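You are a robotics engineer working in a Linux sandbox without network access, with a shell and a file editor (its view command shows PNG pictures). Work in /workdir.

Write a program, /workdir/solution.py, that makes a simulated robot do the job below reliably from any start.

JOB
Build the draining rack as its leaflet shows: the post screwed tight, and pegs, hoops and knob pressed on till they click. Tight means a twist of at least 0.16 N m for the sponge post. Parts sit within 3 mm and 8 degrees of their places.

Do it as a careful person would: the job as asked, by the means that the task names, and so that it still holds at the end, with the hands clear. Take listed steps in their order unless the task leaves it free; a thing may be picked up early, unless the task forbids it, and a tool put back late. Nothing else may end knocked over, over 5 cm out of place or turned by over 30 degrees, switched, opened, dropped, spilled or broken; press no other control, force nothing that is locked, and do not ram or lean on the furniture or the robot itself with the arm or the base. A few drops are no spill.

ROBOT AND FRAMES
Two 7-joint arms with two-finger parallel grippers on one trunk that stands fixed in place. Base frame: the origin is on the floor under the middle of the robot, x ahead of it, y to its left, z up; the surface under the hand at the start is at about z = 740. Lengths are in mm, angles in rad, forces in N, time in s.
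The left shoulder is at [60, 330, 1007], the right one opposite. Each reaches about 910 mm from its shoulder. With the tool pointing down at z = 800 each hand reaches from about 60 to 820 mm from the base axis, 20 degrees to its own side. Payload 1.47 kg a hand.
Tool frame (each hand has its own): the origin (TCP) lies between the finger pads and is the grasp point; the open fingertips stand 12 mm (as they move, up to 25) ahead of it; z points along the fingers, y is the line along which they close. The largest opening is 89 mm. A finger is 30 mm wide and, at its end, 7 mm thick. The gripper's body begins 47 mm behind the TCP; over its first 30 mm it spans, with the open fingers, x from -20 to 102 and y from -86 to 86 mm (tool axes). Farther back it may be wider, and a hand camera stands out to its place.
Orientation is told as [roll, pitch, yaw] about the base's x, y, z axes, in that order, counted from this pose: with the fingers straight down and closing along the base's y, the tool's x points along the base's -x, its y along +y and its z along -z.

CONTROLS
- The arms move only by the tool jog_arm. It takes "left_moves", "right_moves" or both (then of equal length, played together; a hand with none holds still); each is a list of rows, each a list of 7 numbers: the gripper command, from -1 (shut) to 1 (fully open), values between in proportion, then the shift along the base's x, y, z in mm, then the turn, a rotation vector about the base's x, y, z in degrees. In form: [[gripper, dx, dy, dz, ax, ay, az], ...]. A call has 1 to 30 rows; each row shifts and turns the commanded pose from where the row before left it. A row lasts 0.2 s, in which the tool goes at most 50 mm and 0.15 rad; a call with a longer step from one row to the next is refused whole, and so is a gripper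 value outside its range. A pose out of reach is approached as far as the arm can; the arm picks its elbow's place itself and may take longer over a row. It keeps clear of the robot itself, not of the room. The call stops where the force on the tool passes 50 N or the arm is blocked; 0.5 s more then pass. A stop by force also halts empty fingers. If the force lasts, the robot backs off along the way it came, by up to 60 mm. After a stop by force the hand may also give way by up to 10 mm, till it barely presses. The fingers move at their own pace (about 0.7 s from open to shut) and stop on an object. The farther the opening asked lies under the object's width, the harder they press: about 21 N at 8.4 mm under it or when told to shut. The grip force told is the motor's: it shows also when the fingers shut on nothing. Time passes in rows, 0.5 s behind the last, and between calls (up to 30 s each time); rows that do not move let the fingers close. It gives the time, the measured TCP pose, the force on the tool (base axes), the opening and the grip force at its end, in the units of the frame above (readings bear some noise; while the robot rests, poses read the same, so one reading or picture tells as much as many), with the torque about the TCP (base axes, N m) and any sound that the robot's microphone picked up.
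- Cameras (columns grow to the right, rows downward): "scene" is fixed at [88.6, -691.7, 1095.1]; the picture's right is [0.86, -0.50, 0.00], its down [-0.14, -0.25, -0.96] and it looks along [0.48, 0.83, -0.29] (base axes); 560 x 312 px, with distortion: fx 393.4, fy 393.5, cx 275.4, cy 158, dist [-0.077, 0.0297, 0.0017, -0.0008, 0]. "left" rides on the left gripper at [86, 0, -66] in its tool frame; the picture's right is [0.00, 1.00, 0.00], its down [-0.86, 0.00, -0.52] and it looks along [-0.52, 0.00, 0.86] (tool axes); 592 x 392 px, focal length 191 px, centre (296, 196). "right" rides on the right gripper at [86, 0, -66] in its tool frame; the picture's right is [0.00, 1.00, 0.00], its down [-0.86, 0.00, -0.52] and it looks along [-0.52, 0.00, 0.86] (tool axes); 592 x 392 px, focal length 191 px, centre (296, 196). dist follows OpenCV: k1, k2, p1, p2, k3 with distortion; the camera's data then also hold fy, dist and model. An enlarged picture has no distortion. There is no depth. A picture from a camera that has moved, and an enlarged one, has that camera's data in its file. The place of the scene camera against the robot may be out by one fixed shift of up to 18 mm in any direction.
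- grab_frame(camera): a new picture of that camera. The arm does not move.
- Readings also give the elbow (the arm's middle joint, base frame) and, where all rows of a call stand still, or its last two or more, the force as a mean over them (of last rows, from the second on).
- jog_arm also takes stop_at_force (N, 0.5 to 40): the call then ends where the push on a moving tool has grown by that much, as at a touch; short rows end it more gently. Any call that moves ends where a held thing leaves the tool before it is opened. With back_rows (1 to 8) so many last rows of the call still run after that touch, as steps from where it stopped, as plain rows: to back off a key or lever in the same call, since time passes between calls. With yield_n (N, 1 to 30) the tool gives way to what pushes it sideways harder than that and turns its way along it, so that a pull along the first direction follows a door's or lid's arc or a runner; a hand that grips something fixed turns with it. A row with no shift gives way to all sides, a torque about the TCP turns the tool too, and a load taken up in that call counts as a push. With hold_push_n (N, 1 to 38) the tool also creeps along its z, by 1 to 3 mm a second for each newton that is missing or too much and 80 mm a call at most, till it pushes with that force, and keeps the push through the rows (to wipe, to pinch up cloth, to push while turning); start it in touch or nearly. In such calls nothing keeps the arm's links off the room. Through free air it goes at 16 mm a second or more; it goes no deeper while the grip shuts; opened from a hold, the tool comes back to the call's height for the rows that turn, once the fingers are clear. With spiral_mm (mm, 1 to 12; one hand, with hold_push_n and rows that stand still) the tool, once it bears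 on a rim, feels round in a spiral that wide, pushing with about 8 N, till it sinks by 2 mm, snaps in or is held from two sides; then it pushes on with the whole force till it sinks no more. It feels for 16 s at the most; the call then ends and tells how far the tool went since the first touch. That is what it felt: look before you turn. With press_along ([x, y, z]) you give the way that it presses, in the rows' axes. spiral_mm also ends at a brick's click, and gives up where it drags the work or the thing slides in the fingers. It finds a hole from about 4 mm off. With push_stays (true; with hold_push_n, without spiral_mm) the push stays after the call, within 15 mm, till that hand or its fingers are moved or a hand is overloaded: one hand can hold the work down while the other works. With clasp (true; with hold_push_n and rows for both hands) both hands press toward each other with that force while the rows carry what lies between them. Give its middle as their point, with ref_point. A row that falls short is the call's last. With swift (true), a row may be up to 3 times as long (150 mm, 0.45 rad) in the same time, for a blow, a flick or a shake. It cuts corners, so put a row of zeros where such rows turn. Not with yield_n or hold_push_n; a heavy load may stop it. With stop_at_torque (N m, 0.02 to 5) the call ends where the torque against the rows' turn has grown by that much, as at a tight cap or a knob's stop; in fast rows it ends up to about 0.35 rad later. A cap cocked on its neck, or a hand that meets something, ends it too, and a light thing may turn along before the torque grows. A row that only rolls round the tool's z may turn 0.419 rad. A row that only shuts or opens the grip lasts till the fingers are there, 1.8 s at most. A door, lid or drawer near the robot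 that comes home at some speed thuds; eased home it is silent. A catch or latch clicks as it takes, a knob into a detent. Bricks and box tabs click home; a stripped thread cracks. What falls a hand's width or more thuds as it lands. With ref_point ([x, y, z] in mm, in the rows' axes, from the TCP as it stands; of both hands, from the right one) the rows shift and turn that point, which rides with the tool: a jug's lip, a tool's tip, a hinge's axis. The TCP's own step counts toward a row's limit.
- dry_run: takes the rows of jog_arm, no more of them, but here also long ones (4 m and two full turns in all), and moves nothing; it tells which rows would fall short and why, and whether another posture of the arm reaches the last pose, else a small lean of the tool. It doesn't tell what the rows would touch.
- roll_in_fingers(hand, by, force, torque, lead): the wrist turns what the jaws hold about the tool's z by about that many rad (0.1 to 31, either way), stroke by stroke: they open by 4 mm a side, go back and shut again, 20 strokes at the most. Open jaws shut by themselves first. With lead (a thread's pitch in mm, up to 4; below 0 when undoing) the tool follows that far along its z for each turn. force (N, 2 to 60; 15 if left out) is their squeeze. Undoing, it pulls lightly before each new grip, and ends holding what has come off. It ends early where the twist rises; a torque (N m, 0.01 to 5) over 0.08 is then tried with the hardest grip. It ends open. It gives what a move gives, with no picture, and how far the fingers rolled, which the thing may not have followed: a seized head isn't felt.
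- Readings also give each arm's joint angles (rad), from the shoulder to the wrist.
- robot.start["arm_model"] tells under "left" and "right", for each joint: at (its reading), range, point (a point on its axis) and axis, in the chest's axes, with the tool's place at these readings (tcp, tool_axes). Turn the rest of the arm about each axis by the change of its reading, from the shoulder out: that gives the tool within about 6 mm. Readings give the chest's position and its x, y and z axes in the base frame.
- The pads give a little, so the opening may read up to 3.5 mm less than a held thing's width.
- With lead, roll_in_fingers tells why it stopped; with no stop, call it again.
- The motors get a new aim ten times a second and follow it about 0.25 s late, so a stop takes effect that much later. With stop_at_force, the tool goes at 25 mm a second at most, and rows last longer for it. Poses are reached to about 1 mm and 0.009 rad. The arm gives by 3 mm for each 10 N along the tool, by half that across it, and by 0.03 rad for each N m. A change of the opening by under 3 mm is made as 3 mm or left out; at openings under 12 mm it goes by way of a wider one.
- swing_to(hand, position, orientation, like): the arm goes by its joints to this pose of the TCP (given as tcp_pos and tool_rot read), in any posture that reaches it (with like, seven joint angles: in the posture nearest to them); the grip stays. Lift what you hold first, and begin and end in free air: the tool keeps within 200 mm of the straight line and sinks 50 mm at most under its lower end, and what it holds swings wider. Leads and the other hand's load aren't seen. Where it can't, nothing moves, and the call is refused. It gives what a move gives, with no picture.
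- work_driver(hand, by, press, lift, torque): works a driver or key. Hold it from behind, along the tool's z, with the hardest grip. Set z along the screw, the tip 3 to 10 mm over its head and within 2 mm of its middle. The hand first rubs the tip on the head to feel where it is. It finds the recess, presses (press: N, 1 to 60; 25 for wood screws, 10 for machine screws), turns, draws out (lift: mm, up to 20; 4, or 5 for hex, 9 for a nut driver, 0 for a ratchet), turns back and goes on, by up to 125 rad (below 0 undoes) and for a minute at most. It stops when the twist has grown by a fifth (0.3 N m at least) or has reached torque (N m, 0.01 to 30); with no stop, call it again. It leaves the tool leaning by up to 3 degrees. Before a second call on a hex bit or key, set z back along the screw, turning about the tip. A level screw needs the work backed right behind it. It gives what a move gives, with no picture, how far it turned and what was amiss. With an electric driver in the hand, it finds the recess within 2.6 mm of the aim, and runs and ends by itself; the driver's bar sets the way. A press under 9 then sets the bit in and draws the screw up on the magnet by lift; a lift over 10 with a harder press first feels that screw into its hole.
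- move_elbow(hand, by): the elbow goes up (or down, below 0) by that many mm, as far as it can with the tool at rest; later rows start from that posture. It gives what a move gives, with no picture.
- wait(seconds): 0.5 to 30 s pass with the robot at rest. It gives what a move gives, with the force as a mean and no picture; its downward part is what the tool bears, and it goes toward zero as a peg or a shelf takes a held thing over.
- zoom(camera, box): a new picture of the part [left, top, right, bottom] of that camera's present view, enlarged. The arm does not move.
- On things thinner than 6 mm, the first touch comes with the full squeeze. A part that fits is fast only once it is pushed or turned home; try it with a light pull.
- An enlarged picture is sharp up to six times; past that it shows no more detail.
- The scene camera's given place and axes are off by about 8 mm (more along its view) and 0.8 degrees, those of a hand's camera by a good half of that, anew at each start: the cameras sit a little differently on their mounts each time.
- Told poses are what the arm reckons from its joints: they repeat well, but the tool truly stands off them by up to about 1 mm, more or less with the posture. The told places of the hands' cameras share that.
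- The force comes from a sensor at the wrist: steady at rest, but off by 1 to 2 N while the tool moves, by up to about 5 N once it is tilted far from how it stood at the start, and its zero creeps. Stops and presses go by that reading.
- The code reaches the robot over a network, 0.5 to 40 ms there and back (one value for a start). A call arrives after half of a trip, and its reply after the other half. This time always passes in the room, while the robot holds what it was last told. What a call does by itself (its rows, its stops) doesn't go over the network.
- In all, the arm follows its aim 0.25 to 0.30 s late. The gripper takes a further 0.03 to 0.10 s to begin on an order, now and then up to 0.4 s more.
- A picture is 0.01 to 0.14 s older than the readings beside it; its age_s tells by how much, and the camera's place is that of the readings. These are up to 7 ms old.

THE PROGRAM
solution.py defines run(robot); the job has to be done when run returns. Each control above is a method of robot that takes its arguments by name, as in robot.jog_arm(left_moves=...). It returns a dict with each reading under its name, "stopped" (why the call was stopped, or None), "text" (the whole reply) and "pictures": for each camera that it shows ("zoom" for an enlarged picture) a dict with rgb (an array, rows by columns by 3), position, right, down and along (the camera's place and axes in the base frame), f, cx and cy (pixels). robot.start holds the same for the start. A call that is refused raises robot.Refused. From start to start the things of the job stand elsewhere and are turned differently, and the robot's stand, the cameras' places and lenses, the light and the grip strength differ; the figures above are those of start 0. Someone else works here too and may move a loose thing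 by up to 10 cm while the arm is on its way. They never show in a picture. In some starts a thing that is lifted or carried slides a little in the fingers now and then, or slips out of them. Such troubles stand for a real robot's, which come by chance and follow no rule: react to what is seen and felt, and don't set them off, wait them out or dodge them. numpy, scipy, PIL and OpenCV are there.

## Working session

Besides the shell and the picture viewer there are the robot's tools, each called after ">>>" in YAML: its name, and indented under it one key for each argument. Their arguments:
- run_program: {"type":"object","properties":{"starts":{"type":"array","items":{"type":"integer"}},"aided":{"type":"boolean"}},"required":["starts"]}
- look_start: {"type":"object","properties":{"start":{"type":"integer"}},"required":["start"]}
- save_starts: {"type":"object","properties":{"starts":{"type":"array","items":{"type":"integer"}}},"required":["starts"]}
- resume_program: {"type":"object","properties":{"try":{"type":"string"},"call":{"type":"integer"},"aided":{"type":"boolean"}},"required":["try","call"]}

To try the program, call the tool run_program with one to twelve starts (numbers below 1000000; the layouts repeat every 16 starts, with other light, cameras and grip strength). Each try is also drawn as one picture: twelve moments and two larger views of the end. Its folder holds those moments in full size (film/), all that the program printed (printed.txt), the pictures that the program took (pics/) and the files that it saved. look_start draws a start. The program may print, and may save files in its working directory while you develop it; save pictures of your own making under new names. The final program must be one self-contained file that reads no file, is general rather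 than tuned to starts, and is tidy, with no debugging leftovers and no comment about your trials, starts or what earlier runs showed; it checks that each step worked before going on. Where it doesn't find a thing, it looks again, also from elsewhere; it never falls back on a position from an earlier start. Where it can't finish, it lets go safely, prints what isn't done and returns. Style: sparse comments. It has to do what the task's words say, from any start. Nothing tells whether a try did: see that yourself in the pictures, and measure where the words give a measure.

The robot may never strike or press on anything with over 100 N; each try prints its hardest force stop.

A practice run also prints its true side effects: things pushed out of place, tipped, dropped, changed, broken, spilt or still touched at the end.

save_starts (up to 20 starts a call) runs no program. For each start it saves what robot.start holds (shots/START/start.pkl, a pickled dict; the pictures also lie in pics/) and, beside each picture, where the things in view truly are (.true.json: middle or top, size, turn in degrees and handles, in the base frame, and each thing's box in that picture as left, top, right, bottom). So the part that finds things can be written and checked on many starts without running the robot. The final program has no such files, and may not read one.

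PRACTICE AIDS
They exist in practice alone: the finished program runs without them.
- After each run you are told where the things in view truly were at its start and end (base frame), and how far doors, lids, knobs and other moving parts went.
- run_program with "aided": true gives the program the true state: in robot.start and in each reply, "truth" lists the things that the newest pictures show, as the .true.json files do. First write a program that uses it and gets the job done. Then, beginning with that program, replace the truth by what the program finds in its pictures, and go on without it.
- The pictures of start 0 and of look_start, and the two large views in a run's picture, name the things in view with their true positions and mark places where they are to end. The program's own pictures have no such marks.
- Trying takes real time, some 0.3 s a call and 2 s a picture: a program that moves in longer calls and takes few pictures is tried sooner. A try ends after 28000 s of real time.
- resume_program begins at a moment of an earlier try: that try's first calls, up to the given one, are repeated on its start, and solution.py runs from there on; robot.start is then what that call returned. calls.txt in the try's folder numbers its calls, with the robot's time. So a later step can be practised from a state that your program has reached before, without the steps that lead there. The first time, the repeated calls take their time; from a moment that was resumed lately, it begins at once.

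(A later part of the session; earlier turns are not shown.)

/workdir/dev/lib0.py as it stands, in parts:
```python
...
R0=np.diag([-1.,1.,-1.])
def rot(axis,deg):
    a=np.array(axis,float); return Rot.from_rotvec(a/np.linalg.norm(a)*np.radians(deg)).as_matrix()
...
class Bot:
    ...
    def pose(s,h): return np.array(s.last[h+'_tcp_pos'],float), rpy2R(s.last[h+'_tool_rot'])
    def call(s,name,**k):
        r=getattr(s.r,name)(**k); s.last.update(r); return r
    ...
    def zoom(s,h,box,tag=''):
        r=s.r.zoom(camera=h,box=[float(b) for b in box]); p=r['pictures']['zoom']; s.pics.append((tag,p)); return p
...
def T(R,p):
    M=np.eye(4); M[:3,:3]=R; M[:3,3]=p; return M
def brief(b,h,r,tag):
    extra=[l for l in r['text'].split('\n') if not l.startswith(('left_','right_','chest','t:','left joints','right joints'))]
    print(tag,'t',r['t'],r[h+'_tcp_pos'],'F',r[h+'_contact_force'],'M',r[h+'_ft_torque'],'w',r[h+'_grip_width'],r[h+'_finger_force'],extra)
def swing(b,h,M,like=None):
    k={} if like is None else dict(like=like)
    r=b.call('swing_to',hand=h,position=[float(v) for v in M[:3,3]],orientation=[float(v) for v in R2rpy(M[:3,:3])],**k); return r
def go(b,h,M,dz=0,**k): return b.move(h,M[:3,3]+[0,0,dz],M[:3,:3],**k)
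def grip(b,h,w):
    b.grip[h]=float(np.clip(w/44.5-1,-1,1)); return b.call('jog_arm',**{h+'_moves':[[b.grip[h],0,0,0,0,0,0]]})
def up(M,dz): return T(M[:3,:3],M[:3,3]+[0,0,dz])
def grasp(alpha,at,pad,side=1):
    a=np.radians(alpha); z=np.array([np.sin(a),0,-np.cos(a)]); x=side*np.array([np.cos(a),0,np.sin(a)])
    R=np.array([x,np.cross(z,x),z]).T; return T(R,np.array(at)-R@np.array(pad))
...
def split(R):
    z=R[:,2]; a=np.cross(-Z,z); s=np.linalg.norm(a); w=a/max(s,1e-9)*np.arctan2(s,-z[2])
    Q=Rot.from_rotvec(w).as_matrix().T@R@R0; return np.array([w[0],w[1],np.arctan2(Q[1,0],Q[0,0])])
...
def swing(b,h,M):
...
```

```bash
cd /workdir; tail -5 runs/010_start0/calls.txt; cat dev/lib0.py > solution.py; cat >> solution.py <<'EOF'
def run(robot):
    b=Bot(robot); h='right'; b.grip[h]=40/44.5-1
    def scene(): robot.zoom(camera='scene',box=[310,130,420,220])
    b.grip['left']=-1.
    H=T(rot(Z,-25)@rot(Y,-25)@R0,[615,105,775]); swing(b,'left',up(H,200)); go(b,'left',H,12)
    r=b.call('jog_arm',left_moves=[[-1,0,0,0,0,0,0]]*12,hold_push_n=12,press_along=[0,0,-1],push_stays=True); brief(b,'left',r,'hold')
    for dz in (0,-6.5):
        M=T(rot(Z,-60)@R0,[682.0,-93.3,830.3+dz]); swing(b,h,up(M,100)); go(b,h,M,10); go(b,h,M,0,step=5)
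        brief(b,h,grip(b,h,0),'shut'); scene()
        for i in range(7):
            r=b.call('jog_arm',right_moves=[[-1,0,0,0,0,0,-2]]*2+[[-1,0,0,0,0,0,0]]*4); print(r['right_tool_rot'][2],r['right_ft_torque'],r['right_contact_force'],r['left_contact_force'],r['left_tcp_pos'],r['text'].split('\n')[-1][:50] if 'heard' in r['text'] else '')
        brief(b,h,grip(b,h,40),'open')
    r=b.call('roll_in_fingers',hand=h,by=3,force=60,torque=.3,lead=1.5); brief(b,h,r,'roll')
    b.grip[h]=r['right_grip_width']/44.5-1
    grip(b,h,40); go(b,h,T(b.pose(h)[1],b.pose(h)[0]),150); scene()
    go(b,'left',H,150)
EOF
```

```text
46 152.0 s roll_in_fingers
47 152.0 s zoom
48 153.0 s jog_arm
49 154.5 s jog_arm
50 154.5 s zoom
```

>>> resume_program:
  try: "010_start0"
  call: 50

```text
start 0: the program ran to its end; ended at 218 s after 34 calls; force stops 0; side effects: none; picture: runs/011_start0/film.png
truly, at the start (base frame, mm): draining rack base middle [637.0, 6.0, 752.0], turned -92.0 degrees; peg tip middle [421.0, 197.0, 750.0], turned 54.0 degrees; peg tip middle [519.0, 69.0, 750.0], turned -105.0 degrees; peg tip middle [498.0, 203.0, 750.0], turned -26.0 degrees; peg tip middle [523.0, 363.0, 750.0], turned -176.0 degrees; cutlery beaker middle [660.0, -231.0, 780.0], turned -94.0 degrees; cutlery divider middle [514.0, -248.0, 788.0], turned -19.0 degrees; sponge dish middle [572.0, -330.0, 747.0], turned 80.0 degrees; brush hanger middle [501.0, -29.0, 747.0], turned -171.0 degrees; plate hoop middle [552.0, 277.0, 779.0], turned -119.0 degrees; plate hoop middle [675.0, 321.0, 779.0], turned -112.0 degrees; plate hoop middle [674.0, 258.0, 779.0], turned -106.0 degrees; plate hoop middle [632.0, 200.0, 779.0], turned -84.0 degrees; cup peg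 middle [833.0, 269.0, 750.0], turned 43.0 degrees; cup peg middle [427.0, 68.0, 750.0], turned -108.0 degrees; cup peg middle [412.0, 286.0, 750.0], turned -177.0 degrees
truly, at the end (base frame, mm): draining rack base middle [636.0, 5.0, 752.0], turned -93.0 degrees; peg tip middle [421.0, 197.0, 750.0], turned 54.0 degrees; peg tip middle [519.0, 69.0, 750.0], turned -105.0 degrees; peg tip middle [498.0, 203.0, 750.0], turned -26.0 degrees; peg tip middle [523.0, 363.0, 750.0], turned -176.0 degrees; cutlery beaker middle [660.0, -231.0, 780.0], turned -94.0 degrees; cutlery divider middle [514.0, -248.0, 788.0], turned -19.0 degrees; sponge dish middle [572.0, -330.0, 747.0], turned 80.0 degrees; brush hanger middle [501.0, -29.0, 747.0], turned -171.0 degrees; plate hoop middle [552.0, 277.0, 779.0], turned -119.0 degrees; plate hoop middle [675.0, 321.0, 779.0], turned -112.0 degrees; plate hoop middle [674.0, 258.0, 779.0], turned -106.0 degrees; plate hoop middle [632.0, 200.0, 779.0], turned -84.0 degrees; cup peg middle [833.0, 269.0, 750.0], turned 43.0 degrees; cup peg middle [427.0, 68.0, 750.0], turned -108.0 degrees; cup peg middle [412.0, 286.0, 750.0], turned -177.0 degrees
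hold t 161.7 [615.1, 105.6, 780.0] F [-3.3, 3.9, 12.2] M [0.12, 0.25, -0.04] w 0.0 15.2 []
shut t 170.4 [681.2, -93.1, 830.4] F [0.2, -0.1, 0.0] M [0.02, -0.03, 0.0] w 12.7 20.8 []
-1.11 [0.02, 0.01, 0.07] [1.1, -0.6, 0.1] [-3.2, 3.6, 12.1] [615.2, 105.3, 780.0] 
-1.182 [0.0, 0.03, 0.07] [1.3, 0.0, 0.1] [-3.0, 3.5, 12.1] [615.2, 105.3, 780.0] 
-1.253 [-0.03, 0.03, 0.04] [-1.8, 1.6, 0.1] [-2.8, 3.4, 11.9] [615.2, 105.3, 780.0] 
-1.32 [0.02, 0.03, 0.06] [0.3, 0.1, 0.0] [-3.1, 3.5, 12.1] [615.2, 105.3, 780.0] 
-1.388 [-0.02, 0.0, 0.1] [0.7, -1.0, 0.0] [-2.9, 3.5, 12.0] [615.2, 105.3, 780.0] 
-1.455 [-0.01, 0.02, 0.1] [-1.3, -2.2, 0.3] [-2.8, 3.4, 12.1] [615.2, 105.3, 780.0] 
-1.531 [-0.01, 0.04, 0.09] [-1.4, -2.7, 0.1] [-2.8, 3.4, 11.9] [615.2, 105.3, 780.0] 
open t 183.8 [681.2, -93.6, 830.6] F [0.4, 0.0, 0.1] M [0.0, 0.07, 0.0] w 40.0 0.1 []
shut t 189.8 [681.4, -93.2, 824.7] F [-2.0, -1.2, 0.7] M [-0.05, 0.11, 0.0] w 17.9 21.1 []
-1.11 [-0.05, 0.1, 0.12] [-1.6, -2.3, 1.6] [-2.6, 3.0, 11.7] [615.3, 105.2, 780.0] 
-1.18 [-0.03, 0.07, 0.08] [-1.4, -1.9, -0.2] [-2.8, 3.4, 12.0] [615.3, 105.2, 780.0] 
-1.25 [-0.07, 0.09, 0.09] [-2.3, -2.0, 0.5] [-2.6, 3.0, 11.8] [615.3, 105.2, 780.0] 
-1.321 [-0.05, 0.1, 0.12] [-1.6, -2.2, 0.4] [-2.7, 3.2, 11.9] [615.3, 105.2, 780.0] 
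-1.393 [-0.06, 0.12, 0.17] [-1.2, -2.1, 0.1] [-2.8, 3.2, 12.0] [615.3, 105.2, 780.0] 
-1.461 [-0.04, 0.08, 0.14] [-4.1, -2.3, 1.1] [-2.6, 3.2, 11.7] [615.3, 105.2, 780.0] 
-1.525 [-0.06, 0.07, 0.13] [-3.2, -1.9, 0.7] [-2.6, 3.0, 11.7] [615.3, 105.2, 780.0] 
open t 203.6 [681.0, -92.9, 824.7] F [0.0, 0.1, 0.0] M [0.0, 0.0, 0.0] w 40.0 0.0 []
roll t 213.6 [682.0, -93.9, 823.9] F [0.4, 0.0, 0.0] M [0.0, 0.07, 0.0] w 27.3 0.0 ['fingers rolled: 3.002', 'strokes: 2']
```

```bash
cd /workdir; tail -6 runs/011_start0/calls.txt; cat dev/lib0.py > solution.py; cat >> solution.py <<'EOF'
def run(robot):
    b=Bot(robot); h='right'; b.grip[h]=40/44.5-1; b.grip['left']=-1.
    def scene():
        r=robot.zoom(camera='scene',box=[330,150,400,200]); print([(t['name'],t['centre'],t['yaw']) for t in r.get('truth',{'things':[]})['things']] if isinstance(r.get('truth'),dict) else r.get('truth'))
    scene()
    P=np.array([681.5,-93.3,761]); G=grasp(37,[0,0,0],[-7,0,25],-1)
    for k in range(2):
        M=T(rot(Z,35),P)@G
        swing(b,h,up(M,180)) if k==0 else go(b,h,M,3)
        grip(b,h,44); go(b,h,M,15 if k==0 else 2); go(b,h,M,0,step=5)
        brief(b,h,grip(b,h,0),'shut'); scene()
        r0=b.call('wait',seconds=.5)
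        for i in range(10):
            ref=[float(v) for v in P-b.pose(h)[0]]
            r=b.call('jog_arm',right_moves=[[-1,0,0,0,0,0,-2]]*2+[[-1,0,0,0,0,0,0]]*2,ref_point=ref)
            F=np.array(r['right_contact_force'])-r0['right_contact_force']; m=np.array(r['right_ft_torque'])-r0['right_ft_torque']
            tq=m[2]+np.cross(b.pose(h)[0]-P,F)[2]/1000
            print(r['right_tool_rot'][2],'twist %.3f'%tq,m.round(2),F.round(1),r['left_contact_force'],r['right_grip_width'],r.get('heard'))
            if tq>.36: break
        brief(b,h,grip(b,h,44),'open'); scene()
        if tq>.36: break
    go(b,h,T(b.pose(h)[1],b.pose(h)[0]),180)
EOF
```

```text
79 203.6 s jog_arm
80 213.6 s roll_in_fingers
81 214.8 s jog_arm
82 216.2 s jog_arm
83 216.3 s zoom
84 217.6 s jog_arm
```

>>> resume_program:
  try: "011_start0"
  call: 83
  aided: true

```text
start 0: the program ran to its end; ended at 237 s after 14 calls; force stops 0; side effects: dr base is still touched; picture: runs/012_start0/film.png
truly, at the start (base frame, mm): draining rack base middle [637.0, 6.0, 752.0], turned -92.0 degrees; peg tip middle [421.0, 197.0, 750.0], turned 54.0 degrees; peg tip middle [519.0, 69.0, 750.0], turned -105.0 degrees; peg tip middle [498.0, 203.0, 750.0], turned -26.0 degrees; peg tip middle [523.0, 363.0, 750.0], turned -176.0 degrees; cutlery beaker middle [660.0, -231.0, 780.0], turned -94.0 degrees; cutlery divider middle [514.0, -248.0, 788.0], turned -19.0 degrees; sponge dish middle [572.0, -330.0, 747.0], turned 80.0 degrees; brush hanger middle [501.0, -29.0, 747.0], turned -171.0 degrees; plate hoop middle [552.0, 277.0, 779.0], turned -119.0 degrees; plate hoop middle [675.0, 321.0, 779.0], turned -112.0 degrees; plate hoop middle [674.0, 258.0,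 779.0], turned -106.0 degrees; plate hoop middle [632.0, 200.0, 779.0], turned -84.0 degrees; cup peg middle [833.0, 269.0, 750.0], turned 43.0 degrees; cup peg middle [427.0, 68.0, 750.0], turned -108.0 degrees; cup peg middle [412.0, 286.0, 750.0], turned -177.0 degrees
truly, at the end (base frame, mm): draining rack base middle [636.0, 5.0, 752.0], turned -93.0 degrees; peg tip middle [421.0, 197.0, 750.0], turned 54.0 degrees; peg tip middle [519.0, 69.0, 750.0], turned -105.0 degrees; peg tip middle [498.0, 203.0, 750.0], turned -26.0 degrees; peg tip middle [523.0, 363.0, 750.0], turned -176.0 degrees; cutlery beaker middle [660.0, -231.0, 780.0], turned -94.0 degrees; cutlery divider middle [514.0, -248.0, 788.0], turned -19.0 degrees; sponge dish middle [572.0, -330.0, 747.0], turned 80.0 degrees; brush hanger middle [501.0, -29.0, 747.0], turned -171.0 degrees; plate hoop middle [552.0, 277.0, 779.0], turned -119.0 degrees; plate hoop middle [675.0, 321.0, 779.0], turned -112.0 degrees; plate hoop middle [674.0, 258.0, 779.0], turned -106.0 degrees; plate hoop middle [632.0, 200.0, 779.0], turned -84.0 degrees; cup peg middle [833.0, 269.0, 750.0], turned 43.0 degrees; cup peg middle [427.0, 68.0, 750.0], turned -108.0 degrees; cup peg middle [412.0, 286.0, 750.0], turned -177.0 degrees
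2 twist 0.290 [0.08 0.11 0.28] [-0.6 -0.9  1.3] [-2.0, 2.4, 11.4] 29.6 None
0.489 twist 0.387 [-0.02  0.1   0.37] [ 0.5 -0.7  1.1] [-2.1, 2.7, 11.4] 29.6 None
open t 235.5 [662.8, -102.1, 781.7] F [-0.8, 1.5, 2.5] M [-0.27, 0.12, -0.15] w 43.7 0.0 []
[{'name': 'draining rack base', 'centre': [636.0, 5.0, 752.0], 'size': [280.0, 164.0, 24.0], 'yaw': -93.0, 'tilt': 0, 'foot_top_z': [740.0, 764.0]}, {'name': 'peg tip', 'centre': [421.0, 197.0, 750.0], 'size': [19.0, 19.0, 21.0], 'yaw': 54.0, 'tilt': 0, 'foot_top_z': [740.0, 761.0]}, {'name': 'peg tip', 'centre': [519.0, 69.0, 750.0], 'size': [19.0, 19.0, 21.0], 'yaw': -105.0, 'tilt': 0, 'foot_top_z': [740.0, 761.0]}, {'name': 'peg tip', 'centre': [498.0, 203.0, 750.0], 'size': [19.0, 19.0, 21.0], 'yaw': -26.0, 'tilt': 0, 'foot_top_z': [740.0, 761.0]}, {'name': 'peg tip', 'centre': [523.0, 363.0, 750.0], 'size': [19.0, 19.0, 21.0], 'yaw': -176.0, 'tilt': 0, 'foot_top_z': [740.0, 761.0]}, {'name': 'cutlery beaker', 'centre': [660.0, -231.0, 780.0], 'size': [58.0, 58.0, 80.0], 'yaw': -94.0, 'tilt': 0, 'foot_top_z': [740.0, 820.0]}, {'name': 'cutlery divider', 'centre': [514.0, -248.0, 788.0], 'size': [50.0, 50.0, 96.0], 'yaw': -19.0, 'tilt': 0, 'foot_top_z': [740.0, 836.0]}, {'name': 'sponge dish', 'centre': [572.0, -330.0, 747.0], 'size': [60.0, 60.0, 15.0], 'yaw': 80.0, 'tilt': 0, 'foot_top_z': [740.0, 755.0]}, {'name': 'brush hanger', 'centre': [501.0, -29.0, 747.0], 'size': [47.0, 47.0, 14.0], 'yaw': -171.0, 'tilt': 0, 'foot_top_z': [740.0, 754.0]}, {'name': 'plate hoop', 'centre': [552.0, 277.0, 779.0], 'size': [19.0, 89.0, 78.0], 'yaw': -119.0, 'tilt': 0, 'foot_top_z': [740.0, 818.0]}, {'name': 'plate hoop', 'centre': [675.0, 321.0, 779.0], 'size': [19.0, 89.0, 78.0], 'yaw': -112.0, 'tilt': 0, 'foot_top_z': [740.0, 818.0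]}, {'name': 'plate hoop', 'centre': [674.0, 258.0, 779.0], 'size': [19.0, 89.0, 78.0], 'yaw': -106.0, 'tilt': 0, 'foot_top_z': [740.0, 818.0]}, {'name': 'plate hoop', 'centre': [632.0, 200.0, 779.0], 'size': [19.0, 89.0, 78.0], 'yaw': -84.0, 'tilt': 0, 'foot_top_z': [740.0, 818.0]}, {'name': 'cup peg', 'centre': [833.0, 269.0, 750.0], 'size': [27.0, 27.0, 82.0], 'yaw': 43.0, 'tilt': 97, 'foot_top_z': [729.0, 771.0]}, {'name': 'cup peg', 'centre': [427.0, 68.0, 750.0], 'size': [27.0, 27.0, 82.0], 'yaw': -108.0, 'tilt': 97, 'foot_top_z': [729.0, 771.0]}, {'name': 'cup peg', 'centre': [412.0, 286.0, 750.0], 'size': [27.0, 27.0, 82.0], 'yaw': -177.0, 'tilt': 98, 'foot_top_z': [731.0, 769.0]}]
```

```bash
cd /workdir; ls; ls dev runs; cat dev/lib0.py; cat dev/geo0.py
```

```text
dev
pics
runs
shots
solution.py
start0
dev:
fix004.npy
geo0.py
ik1.py
lib0.py
meas1.py
meas2.py
meas3.py
mont.py

runs:
002_start0
003_start0
004_start0
005_start0
006_start0
007_start0
008_start0
009_start0
010_start0
011_start0
012_start0
import numpy as np, pickle, cv2, time
from scipy.spatial.transform import Rotation as Rot
R0=np.diag([-1.,1.,-1.])
def rot(axis,deg):
    a=np.array(axis,float); return Rot.from_rotvec(a/np.linalg.norm(a)*np.radians(deg)).as_matrix()
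X,Y,Z=np.eye(3)
def rpy2R(r): return Rot.from_euler('xyz',r).as_matrix()@R0
def R2rpy(R): return Rot.from_matrix(R@R0).as_euler('xyz')
class Bot:
    def __init__(s,robot):
        s.r=robot; s.last=dict(robot.start); s.grip={'left':1.,'right':1.}; s.pics=[]
        s.cmd={h:s.pose(h) for h in ('left','right')}
    def pose(s,h): return np.array(s.last[h+'_tcp_pos'],float), rpy2R(s.last[h+'_tool_rot'])
    def call(s,name,**k):
        r=getattr(s.r,name)(**k); s.last.update(r); return r
    def rows(s,h,p,R,g,step=45,turn=8,n=1):
        p0,Ra=s.pose(h); d=np.array(p,float)-p0; rv=Rot.from_matrix(R@Ra.T).as_rotvec(degrees=True)
        n=int(max(n,np.ceil(np.linalg.norm(d)/step),np.ceil(np.linalg.norm(rv)/turn)))
        return [[g,*(d/n),*(rv/n)]]*n
    def move(s,h,p,R=None,g=None,step=45,turn=8,n=1,**k):
        if R is None: R=s.pose(h)[1]
        if g is not None: s.grip[h]=g
        rows=s.rows(h,p,R,s.grip[h],step,turn,n)
        for i in range(0,len(rows),30):
            r=s.call('jog_arm',**{h+'_moves':[[float(v) for v in x] for x in rows[i:i+30]]},**k)
            if r['stopped']: print('stopped',r['stopped']); break
        return r
    def zoom(s,h,box,tag=''):
        r=s.r.zoom(camera=h,box=[float(b) for b in box]); p=r['pictures']['zoom']; s.pics.append((tag,p)); return p
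    def zoom_at(s,h,P,w,tag='',cam=None):
        c=cam or s.r.grab_frame(camera=h)['pictures'][h]
        u,v=proj(c,P); hh=w*392/592
        u=np.clip(u,w/2,592-w/2); v=np.clip(v,hh/2,392-hh/2)
        return s.zoom(h,[u-w/2,v-hh/2,u+w/2,v+hh/2],tag)
    def look(s,h,P,dist,elev,az,g=None):
        "camera looks at P from dist, along azimuth az, elev below the horizon"
        R=rot(Z,az)@rot(Y,elev-58.9)@R0
        along=R@np.array([-0.517,0,0.856])
        p=np.array(P)-along*dist-R@np.array([86,0,-66.])
        return s.move(h,p,R,g)
def proj(c,P):
    d=np.array(P,float)-c['position']; z=d@c['along']
    return c['cx']+c['f']*(d@c['right'])/z, c['cy']+c['f']*(d@c['down'])/z
def T(R,p):
    M=np.eye(4); M[:3,:3]=R; M[:3,3]=p; return M
def brief(b,h,r,tag):
    extra=[l for l in r['text'].split('\n') if not l.startswith(('left_','right_','chest','t:','left joints','right joints'))]
    print(tag,'t',r['t'],r[h+'_tcp_pos'],'F',r[h+'_contact_force'],'M',r[h+'_ft_torque'],'w',r[h+'_grip_width'],r[h+'_finger_force'],extra)
def swing(b,h,M,like=None):
    k={} if like is None else dict(like=like)
    r=b.call('swing_to',hand=h,position=[float(v) for v in M[:3,3]],orientation=[float(v) for v in R2rpy(M[:3,:3])],**k); return r
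def go(b,h,M,dz=0,**k): return b.move(h,M[:3,3]+[0,0,dz],M[:3,:3],**k)
def grip(b,h,w):
    b.grip[h]=float(np.clip(w/44.5-1,-1,1)); return b.call('jog_arm',**{h+'_moves':[[b.grip[h],0,0,0,0,0,0]]})
def up(M,dz): return T(M[:3,:3],M[:3,3]+[0,0,dz])
def grasp(alpha,at,pad,side=1):
    a=np.radians(alpha); z=np.array([np.sin(a),0,-np.cos(a)]); x=side*np.array([np.cos(a),0,np.sin(a)])
    R=np.array([x,np.cross(z,x),z]).T; return T(R,np.array(at)-R@np.array(pad))
BASE=T(rot(Z,-91.84),[637.1,5.6,740])
def onbase(x,y,z,yaw): return T(rot(Z,yaw),(BASE@[x,y,z,1])[:3])
def descend(b,h,n,d,tag,fmax=30):
    for i in range(n):
        r=b.call('jog_arm',**{h+'_moves':[[b.grip[h],0,0,-d,0,0,0]]}); brief(b,h,r,tag)
        if abs(r[h+'_contact_force'][2])>fmax: break
def snap(b,h,P,w=160):
    b.zoom_at(h,P,w)
def scene(b,P,w=100):
    c=b.r.start['pictures']['scene']; u,v=proj(c,P); b.r.zoom(camera='scene',box=[float(u-w/2),float(v-w*.28),float(u+w/2),float(v+w*.28)])
def press(b,h,d,f,tag,step=2):
    n=int(np.ceil(d/step))
    r=b.call('jog_arm',**{h+'_moves':[[b.grip[h],0,0,-d/n,0,0,0]]*n},stop_at_force=f); brief(b,h,r,tag); return r
def take(b,h,M,w,sw=True):
    if sw: swing(b,h,up(M,200))
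    else: go(b,h,M,200)
    grip(b,h,w); go(b,h,M,30); go(b,h,M,0,step=10); go(b,h,M,0)
    brief(b,h,grip(b,h,0),'shut'); go(b,h,M,20,step=10); go(b,h,M,200)
def split(R):
    z=R[:,2]; a=np.cross(-Z,z); s=np.linalg.norm(a); w=a/max(s,1e-9)*np.arctan2(s,-z[2])
    Q=Rot.from_rotvec(w).as_matrix().T@R@R0; return np.array([w[0],w[1],np.arctan2(Q[1,0],Q[0,0])])
def join(v): return Rot.from_rotvec([v[0],v[1],0]).as_matrix()@rot(Z,np.degrees(v[2]))@R0
def swing(b,h,M):
    p,R=b.pose(h); a=split(R); c=split(M[:3,:3])
    for v in (a,c):
        if h=='right' and v[2]>.7: v[2]-=2*np.pi
        if h=='left' and v[2]<-.7: v[2]+=2*np.pi
    n=int(np.ceil(max(np.linalg.norm(M[:3,3]-p)/45,np.linalg.norm(c-a)/.14,1)))
    Rs=[join(a+(c-a)*k/n) for k in range(n+1)]
    rows=[[b.grip[h],*map(float,(M[:3,3]-p)/n),*map(float,Rot.from_matrix(Rs[k+1]@Rs[k].T).as_rotvec(degrees=True))] for k in range(n)]
    for i in range(0,n,30):
        r=b.call('jog_arm',**{h+'_moves':rows[i:i+30]})
        if r['stopped']: print(r['stopped'])
import numpy as np, cv2
from scipy.spatial.transform import Rotation as Rot
from scipy.optimize import least_squares
X,Y,Z=np.eye(3)
def unit(v): return v/np.maximum(np.linalg.norm(v,axis=-1,keepdims=True),1e-9)
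def rv(w): return Rot.from_rotvec(w).as_matrix()
def rot(a,deg): return rv(unit(np.array(a,float))*np.radians(deg))
def lathe(prof,at=(0,0,0)):
    "prof: (z0,z1,r0[,r1])"
    return [(np.array(at)+Z*p[0],np.array(at)+Z*p[1],p[2],p[-1]) for p in prof]
class Cam:
    def __init__(s,pic,fix=None):
        s.rgb=pic['rgb']; s.f,s.cx,s.cy=pic['f'],pic['cx']-.5,pic['cy']-.5
        M=np.array([pic['right'],pic['down'],pic['along']]).T; U,_,V=np.linalg.svd(M)
        s.R0=U@V; s.p0=np.array(pic['position'],float); s.set(np.zeros(6) if fix is None else fix)
    def set(s,fix): s.R=s.R0@rv(fix[3:]); s.p=s.p0+s.R0@fix[:3]
    def proj(s,P):
        d=(P-s.p)@s.R; return d[...,:2]/np.maximum(d[...,2:],1)*s.f+[s.cx,s.cy]
    def ray(s,uv):
        uv=np.asarray(uv,float); return np.concatenate([(uv-[s.cx,s.cy])/s.f,np.ones(uv.shape[:-1]+(1,))],-1)@s.R.T
    def back(s,uv,z):
        d=s.ray(uv); return s.p+d*((z-s.p[2])/d[...,2])[...,None]
def hits(prims,O,D,s0,s1,shrink=0.):
    hit=np.zeros(len(D),bool)
    for p0,p1,r0,r1 in prims:
        L=np.linalg.norm(p1-p0); a=(p1-p0)/L; k=(r1-r0)/L
        o=O-p0; oz=o@a; dz=D@a; dz=np.where(abs(dz)<1e-9,1e-9,dz)
        ta,tb=(shrink-oz)/dz,(L-shrink-oz)/dz
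        lo=np.maximum(np.minimum(ta,tb),s0); hi=np.minimum(np.maximum(ta,tb),s1)
        ro=r0-shrink+k*oz
        A=(D*D).sum(-1)-dz*dz*(1+k*k); B=(o*D).sum(-1)-oz*dz-ro*k*dz; C=(o*o).sum(-1)-oz*oz-ro*ro
        q=lambda t:(A*t+2*B)*t+C
        hit|=(lo<hi)&(np.minimum(np.minimum(q(lo),q(hi)),q(np.clip(-B/np.where(abs(A)<1e-9,1e-9,A),lo,hi)))<0)
    return hit
def outline(prims,c,step=1.5):
    "points: prim idx, frac, radial dir; tangent, outer flag"
    I,F,E,T=[],[],[],[]
    for i,(p0,p1,r0,r1) in enumerate(prims):
        L=np.linalg.norm(p1-p0); a=(p1-p0)/L; h=(c-p0)@a; rad=c-p0-h*a; rho=np.linalg.norm(rad)+1e-9
        e1=rad/rho; e2=np.cross(a,e1); cs=(r0+(r1-r0)*h/L)/rho
        if abs(cs)<1:
            n=max(1,int(L/step))
            for sg in (1,-1):
                e=cs*e1+sg*np.sqrt(1-cs*cs)*e2
                I+=[i]*n; F+=list((np.arange(n)+.5)/n); E+=[e]*n; T+=[unit(a*L+(r1-r0)*e)]*n
        for f,r in ((0,r0),(1,r1)):
            n=max(8,int(2*np.pi*r/step)); ph=(np.arange(n)+.5)*2*np.pi/n
            I+=[i]*n; F+=[f]*n; E+=list(np.outer(np.cos(ph),e1)+np.outer(np.sin(ph),e2)); T+=list(np.outer(-np.sin(ph),e1)+np.outer(np.cos(ph),e2))
    I,F,E,T=map(np.array,(I,F,E,T)); P=points(prims,I,F,E)
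    N=unit(np.cross(T,P-c))
    a=hits(prims,c,P+.3*N-c,0,9); b=hits(prims,c,P-.3*N-c,0,9)
    N[a&~b]*=-1
    outer=a^b
    vis=~hits(prims,c,P-c,0,1,.1)
    return I,F,E,N,outer,vis
def points(prims,I,F,E):
    p0,p1,r0,r1=(np.array([p[k] for p in prims],float)[I] for k in range(4))
    return p0+(p1-p0)*F[:,None]+E*(r0+(r1-r0)*F)[:,None]
def search(img,uv,n,rng,signed=True):
    s=np.arange(-rng-1,rng+1.01,.5); Q=(uv[:,None]+n[:,None]*s[None,:,None]).astype(np.float32)
    v=cv2.remap(img,Q[...,0],Q[...,1],cv2.INTER_LINEAR,borderMode=cv2.BORDER_REPLICATE)
    g=v[:,:-4]-v[:,4:]; s=s[2:-2]
    if g.ndim==3: g=np.linalg.norm(g,axis=2)
    elif not signed: g=abs(g)
    j=np.argmax(g*np.exp(-.5*(s/rng)**2),1).clip(1,len(s)-2); k=np.arange(len(j))
    a,b,c=g[k,j-1],g[k,j],g[k,j+1]
    off=np.clip(.5*(a-c)/np.minimum(a-2*b+c,-1e-6),-1,1)
    return s[j]+.5*off,b
def feat(rgb,w,sig=.8):
    im=rgb.astype(np.float32)
    return cv2.GaussianBlur(im if w is None else im@np.float32(w),(0,0),sig)
def fit(model,x,cams,imgs,ranges,prior=None,inner=False,minc=8,setcam=None,step=1.5):
    x=np.array(x,float)
    for rng in ranges:
        obs=[]
        for c,img in zip(cams,imgs):
            if setcam: setcam(x)
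            pr=model(x); I,F,E,N,outer,vis=outline(pr,c.p,step); P=points(pr,I,F,E)
            uv=c.proj(P); n=unit(c.proj(P+.1*N)-uv); H,W=c.rgb.shape[:2]
            ok=(vis if inner else outer)&(uv[:,0]>3)&(uv[:,0]<W-4)&(uv[:,1]>3)&(uv[:,1]<H-4)
            if not ok.any(): continue
            sc=c.f/np.linalg.norm(P.mean(0)-c.p)
            d,g=search(img,uv[ok],n[ok],max(2,round(rng*sc)))
            k=np.flatnonzero(ok)[g>minc]; d=d[g>minc]
            obs.append((c,I[k],F[k],E[k],uv[k]+n[k]*d[:,None],n[k],sc))
        def res(x):
            if setcam: setcam(x)
            pr=model(x)
            r=[((c.proj(points(pr,I,F,E))-e)*n).sum(1)/sc for c,I,F,E,e,n,sc in obs]
            return np.concatenate(r+([prior(x)] if prior else []))
        o=least_squares(res,x,loss='cauchy',f_scale=max(.12,rng/5),x_scale='jac',max_nfev=15); x=o.x
    print('n',len(o.fun),'med',np.median(abs(o.fun)).round(3))
    return x
def draw(c,pr,inner=True,col=(255,0,255),im=None,S=1):
    if im is None: im=cv2.resize(c.rgb[...,::-1],None,fx=S,fy=S,interpolation=cv2.INTER_CUBIC)
    I,F,E,N,outer,vis=outline(pr,c.p,.8); uv=(c.proj(points(pr,I,F,E))+.5)*S-.5
    for (u,v),o,w in zip(uv,outer,vis):
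        if (o or (inner and w)) and 0<=u<im.shape[1]-1 and 0<=v<im.shape[0]-1: im[int(round(v)),int(round(u))]=col if o else (255,255,0)
    return im
def move(pr,R,t): return [(R@a+t,R@b+t,r0,r1) for a,b,r0,r1 in pr]
```

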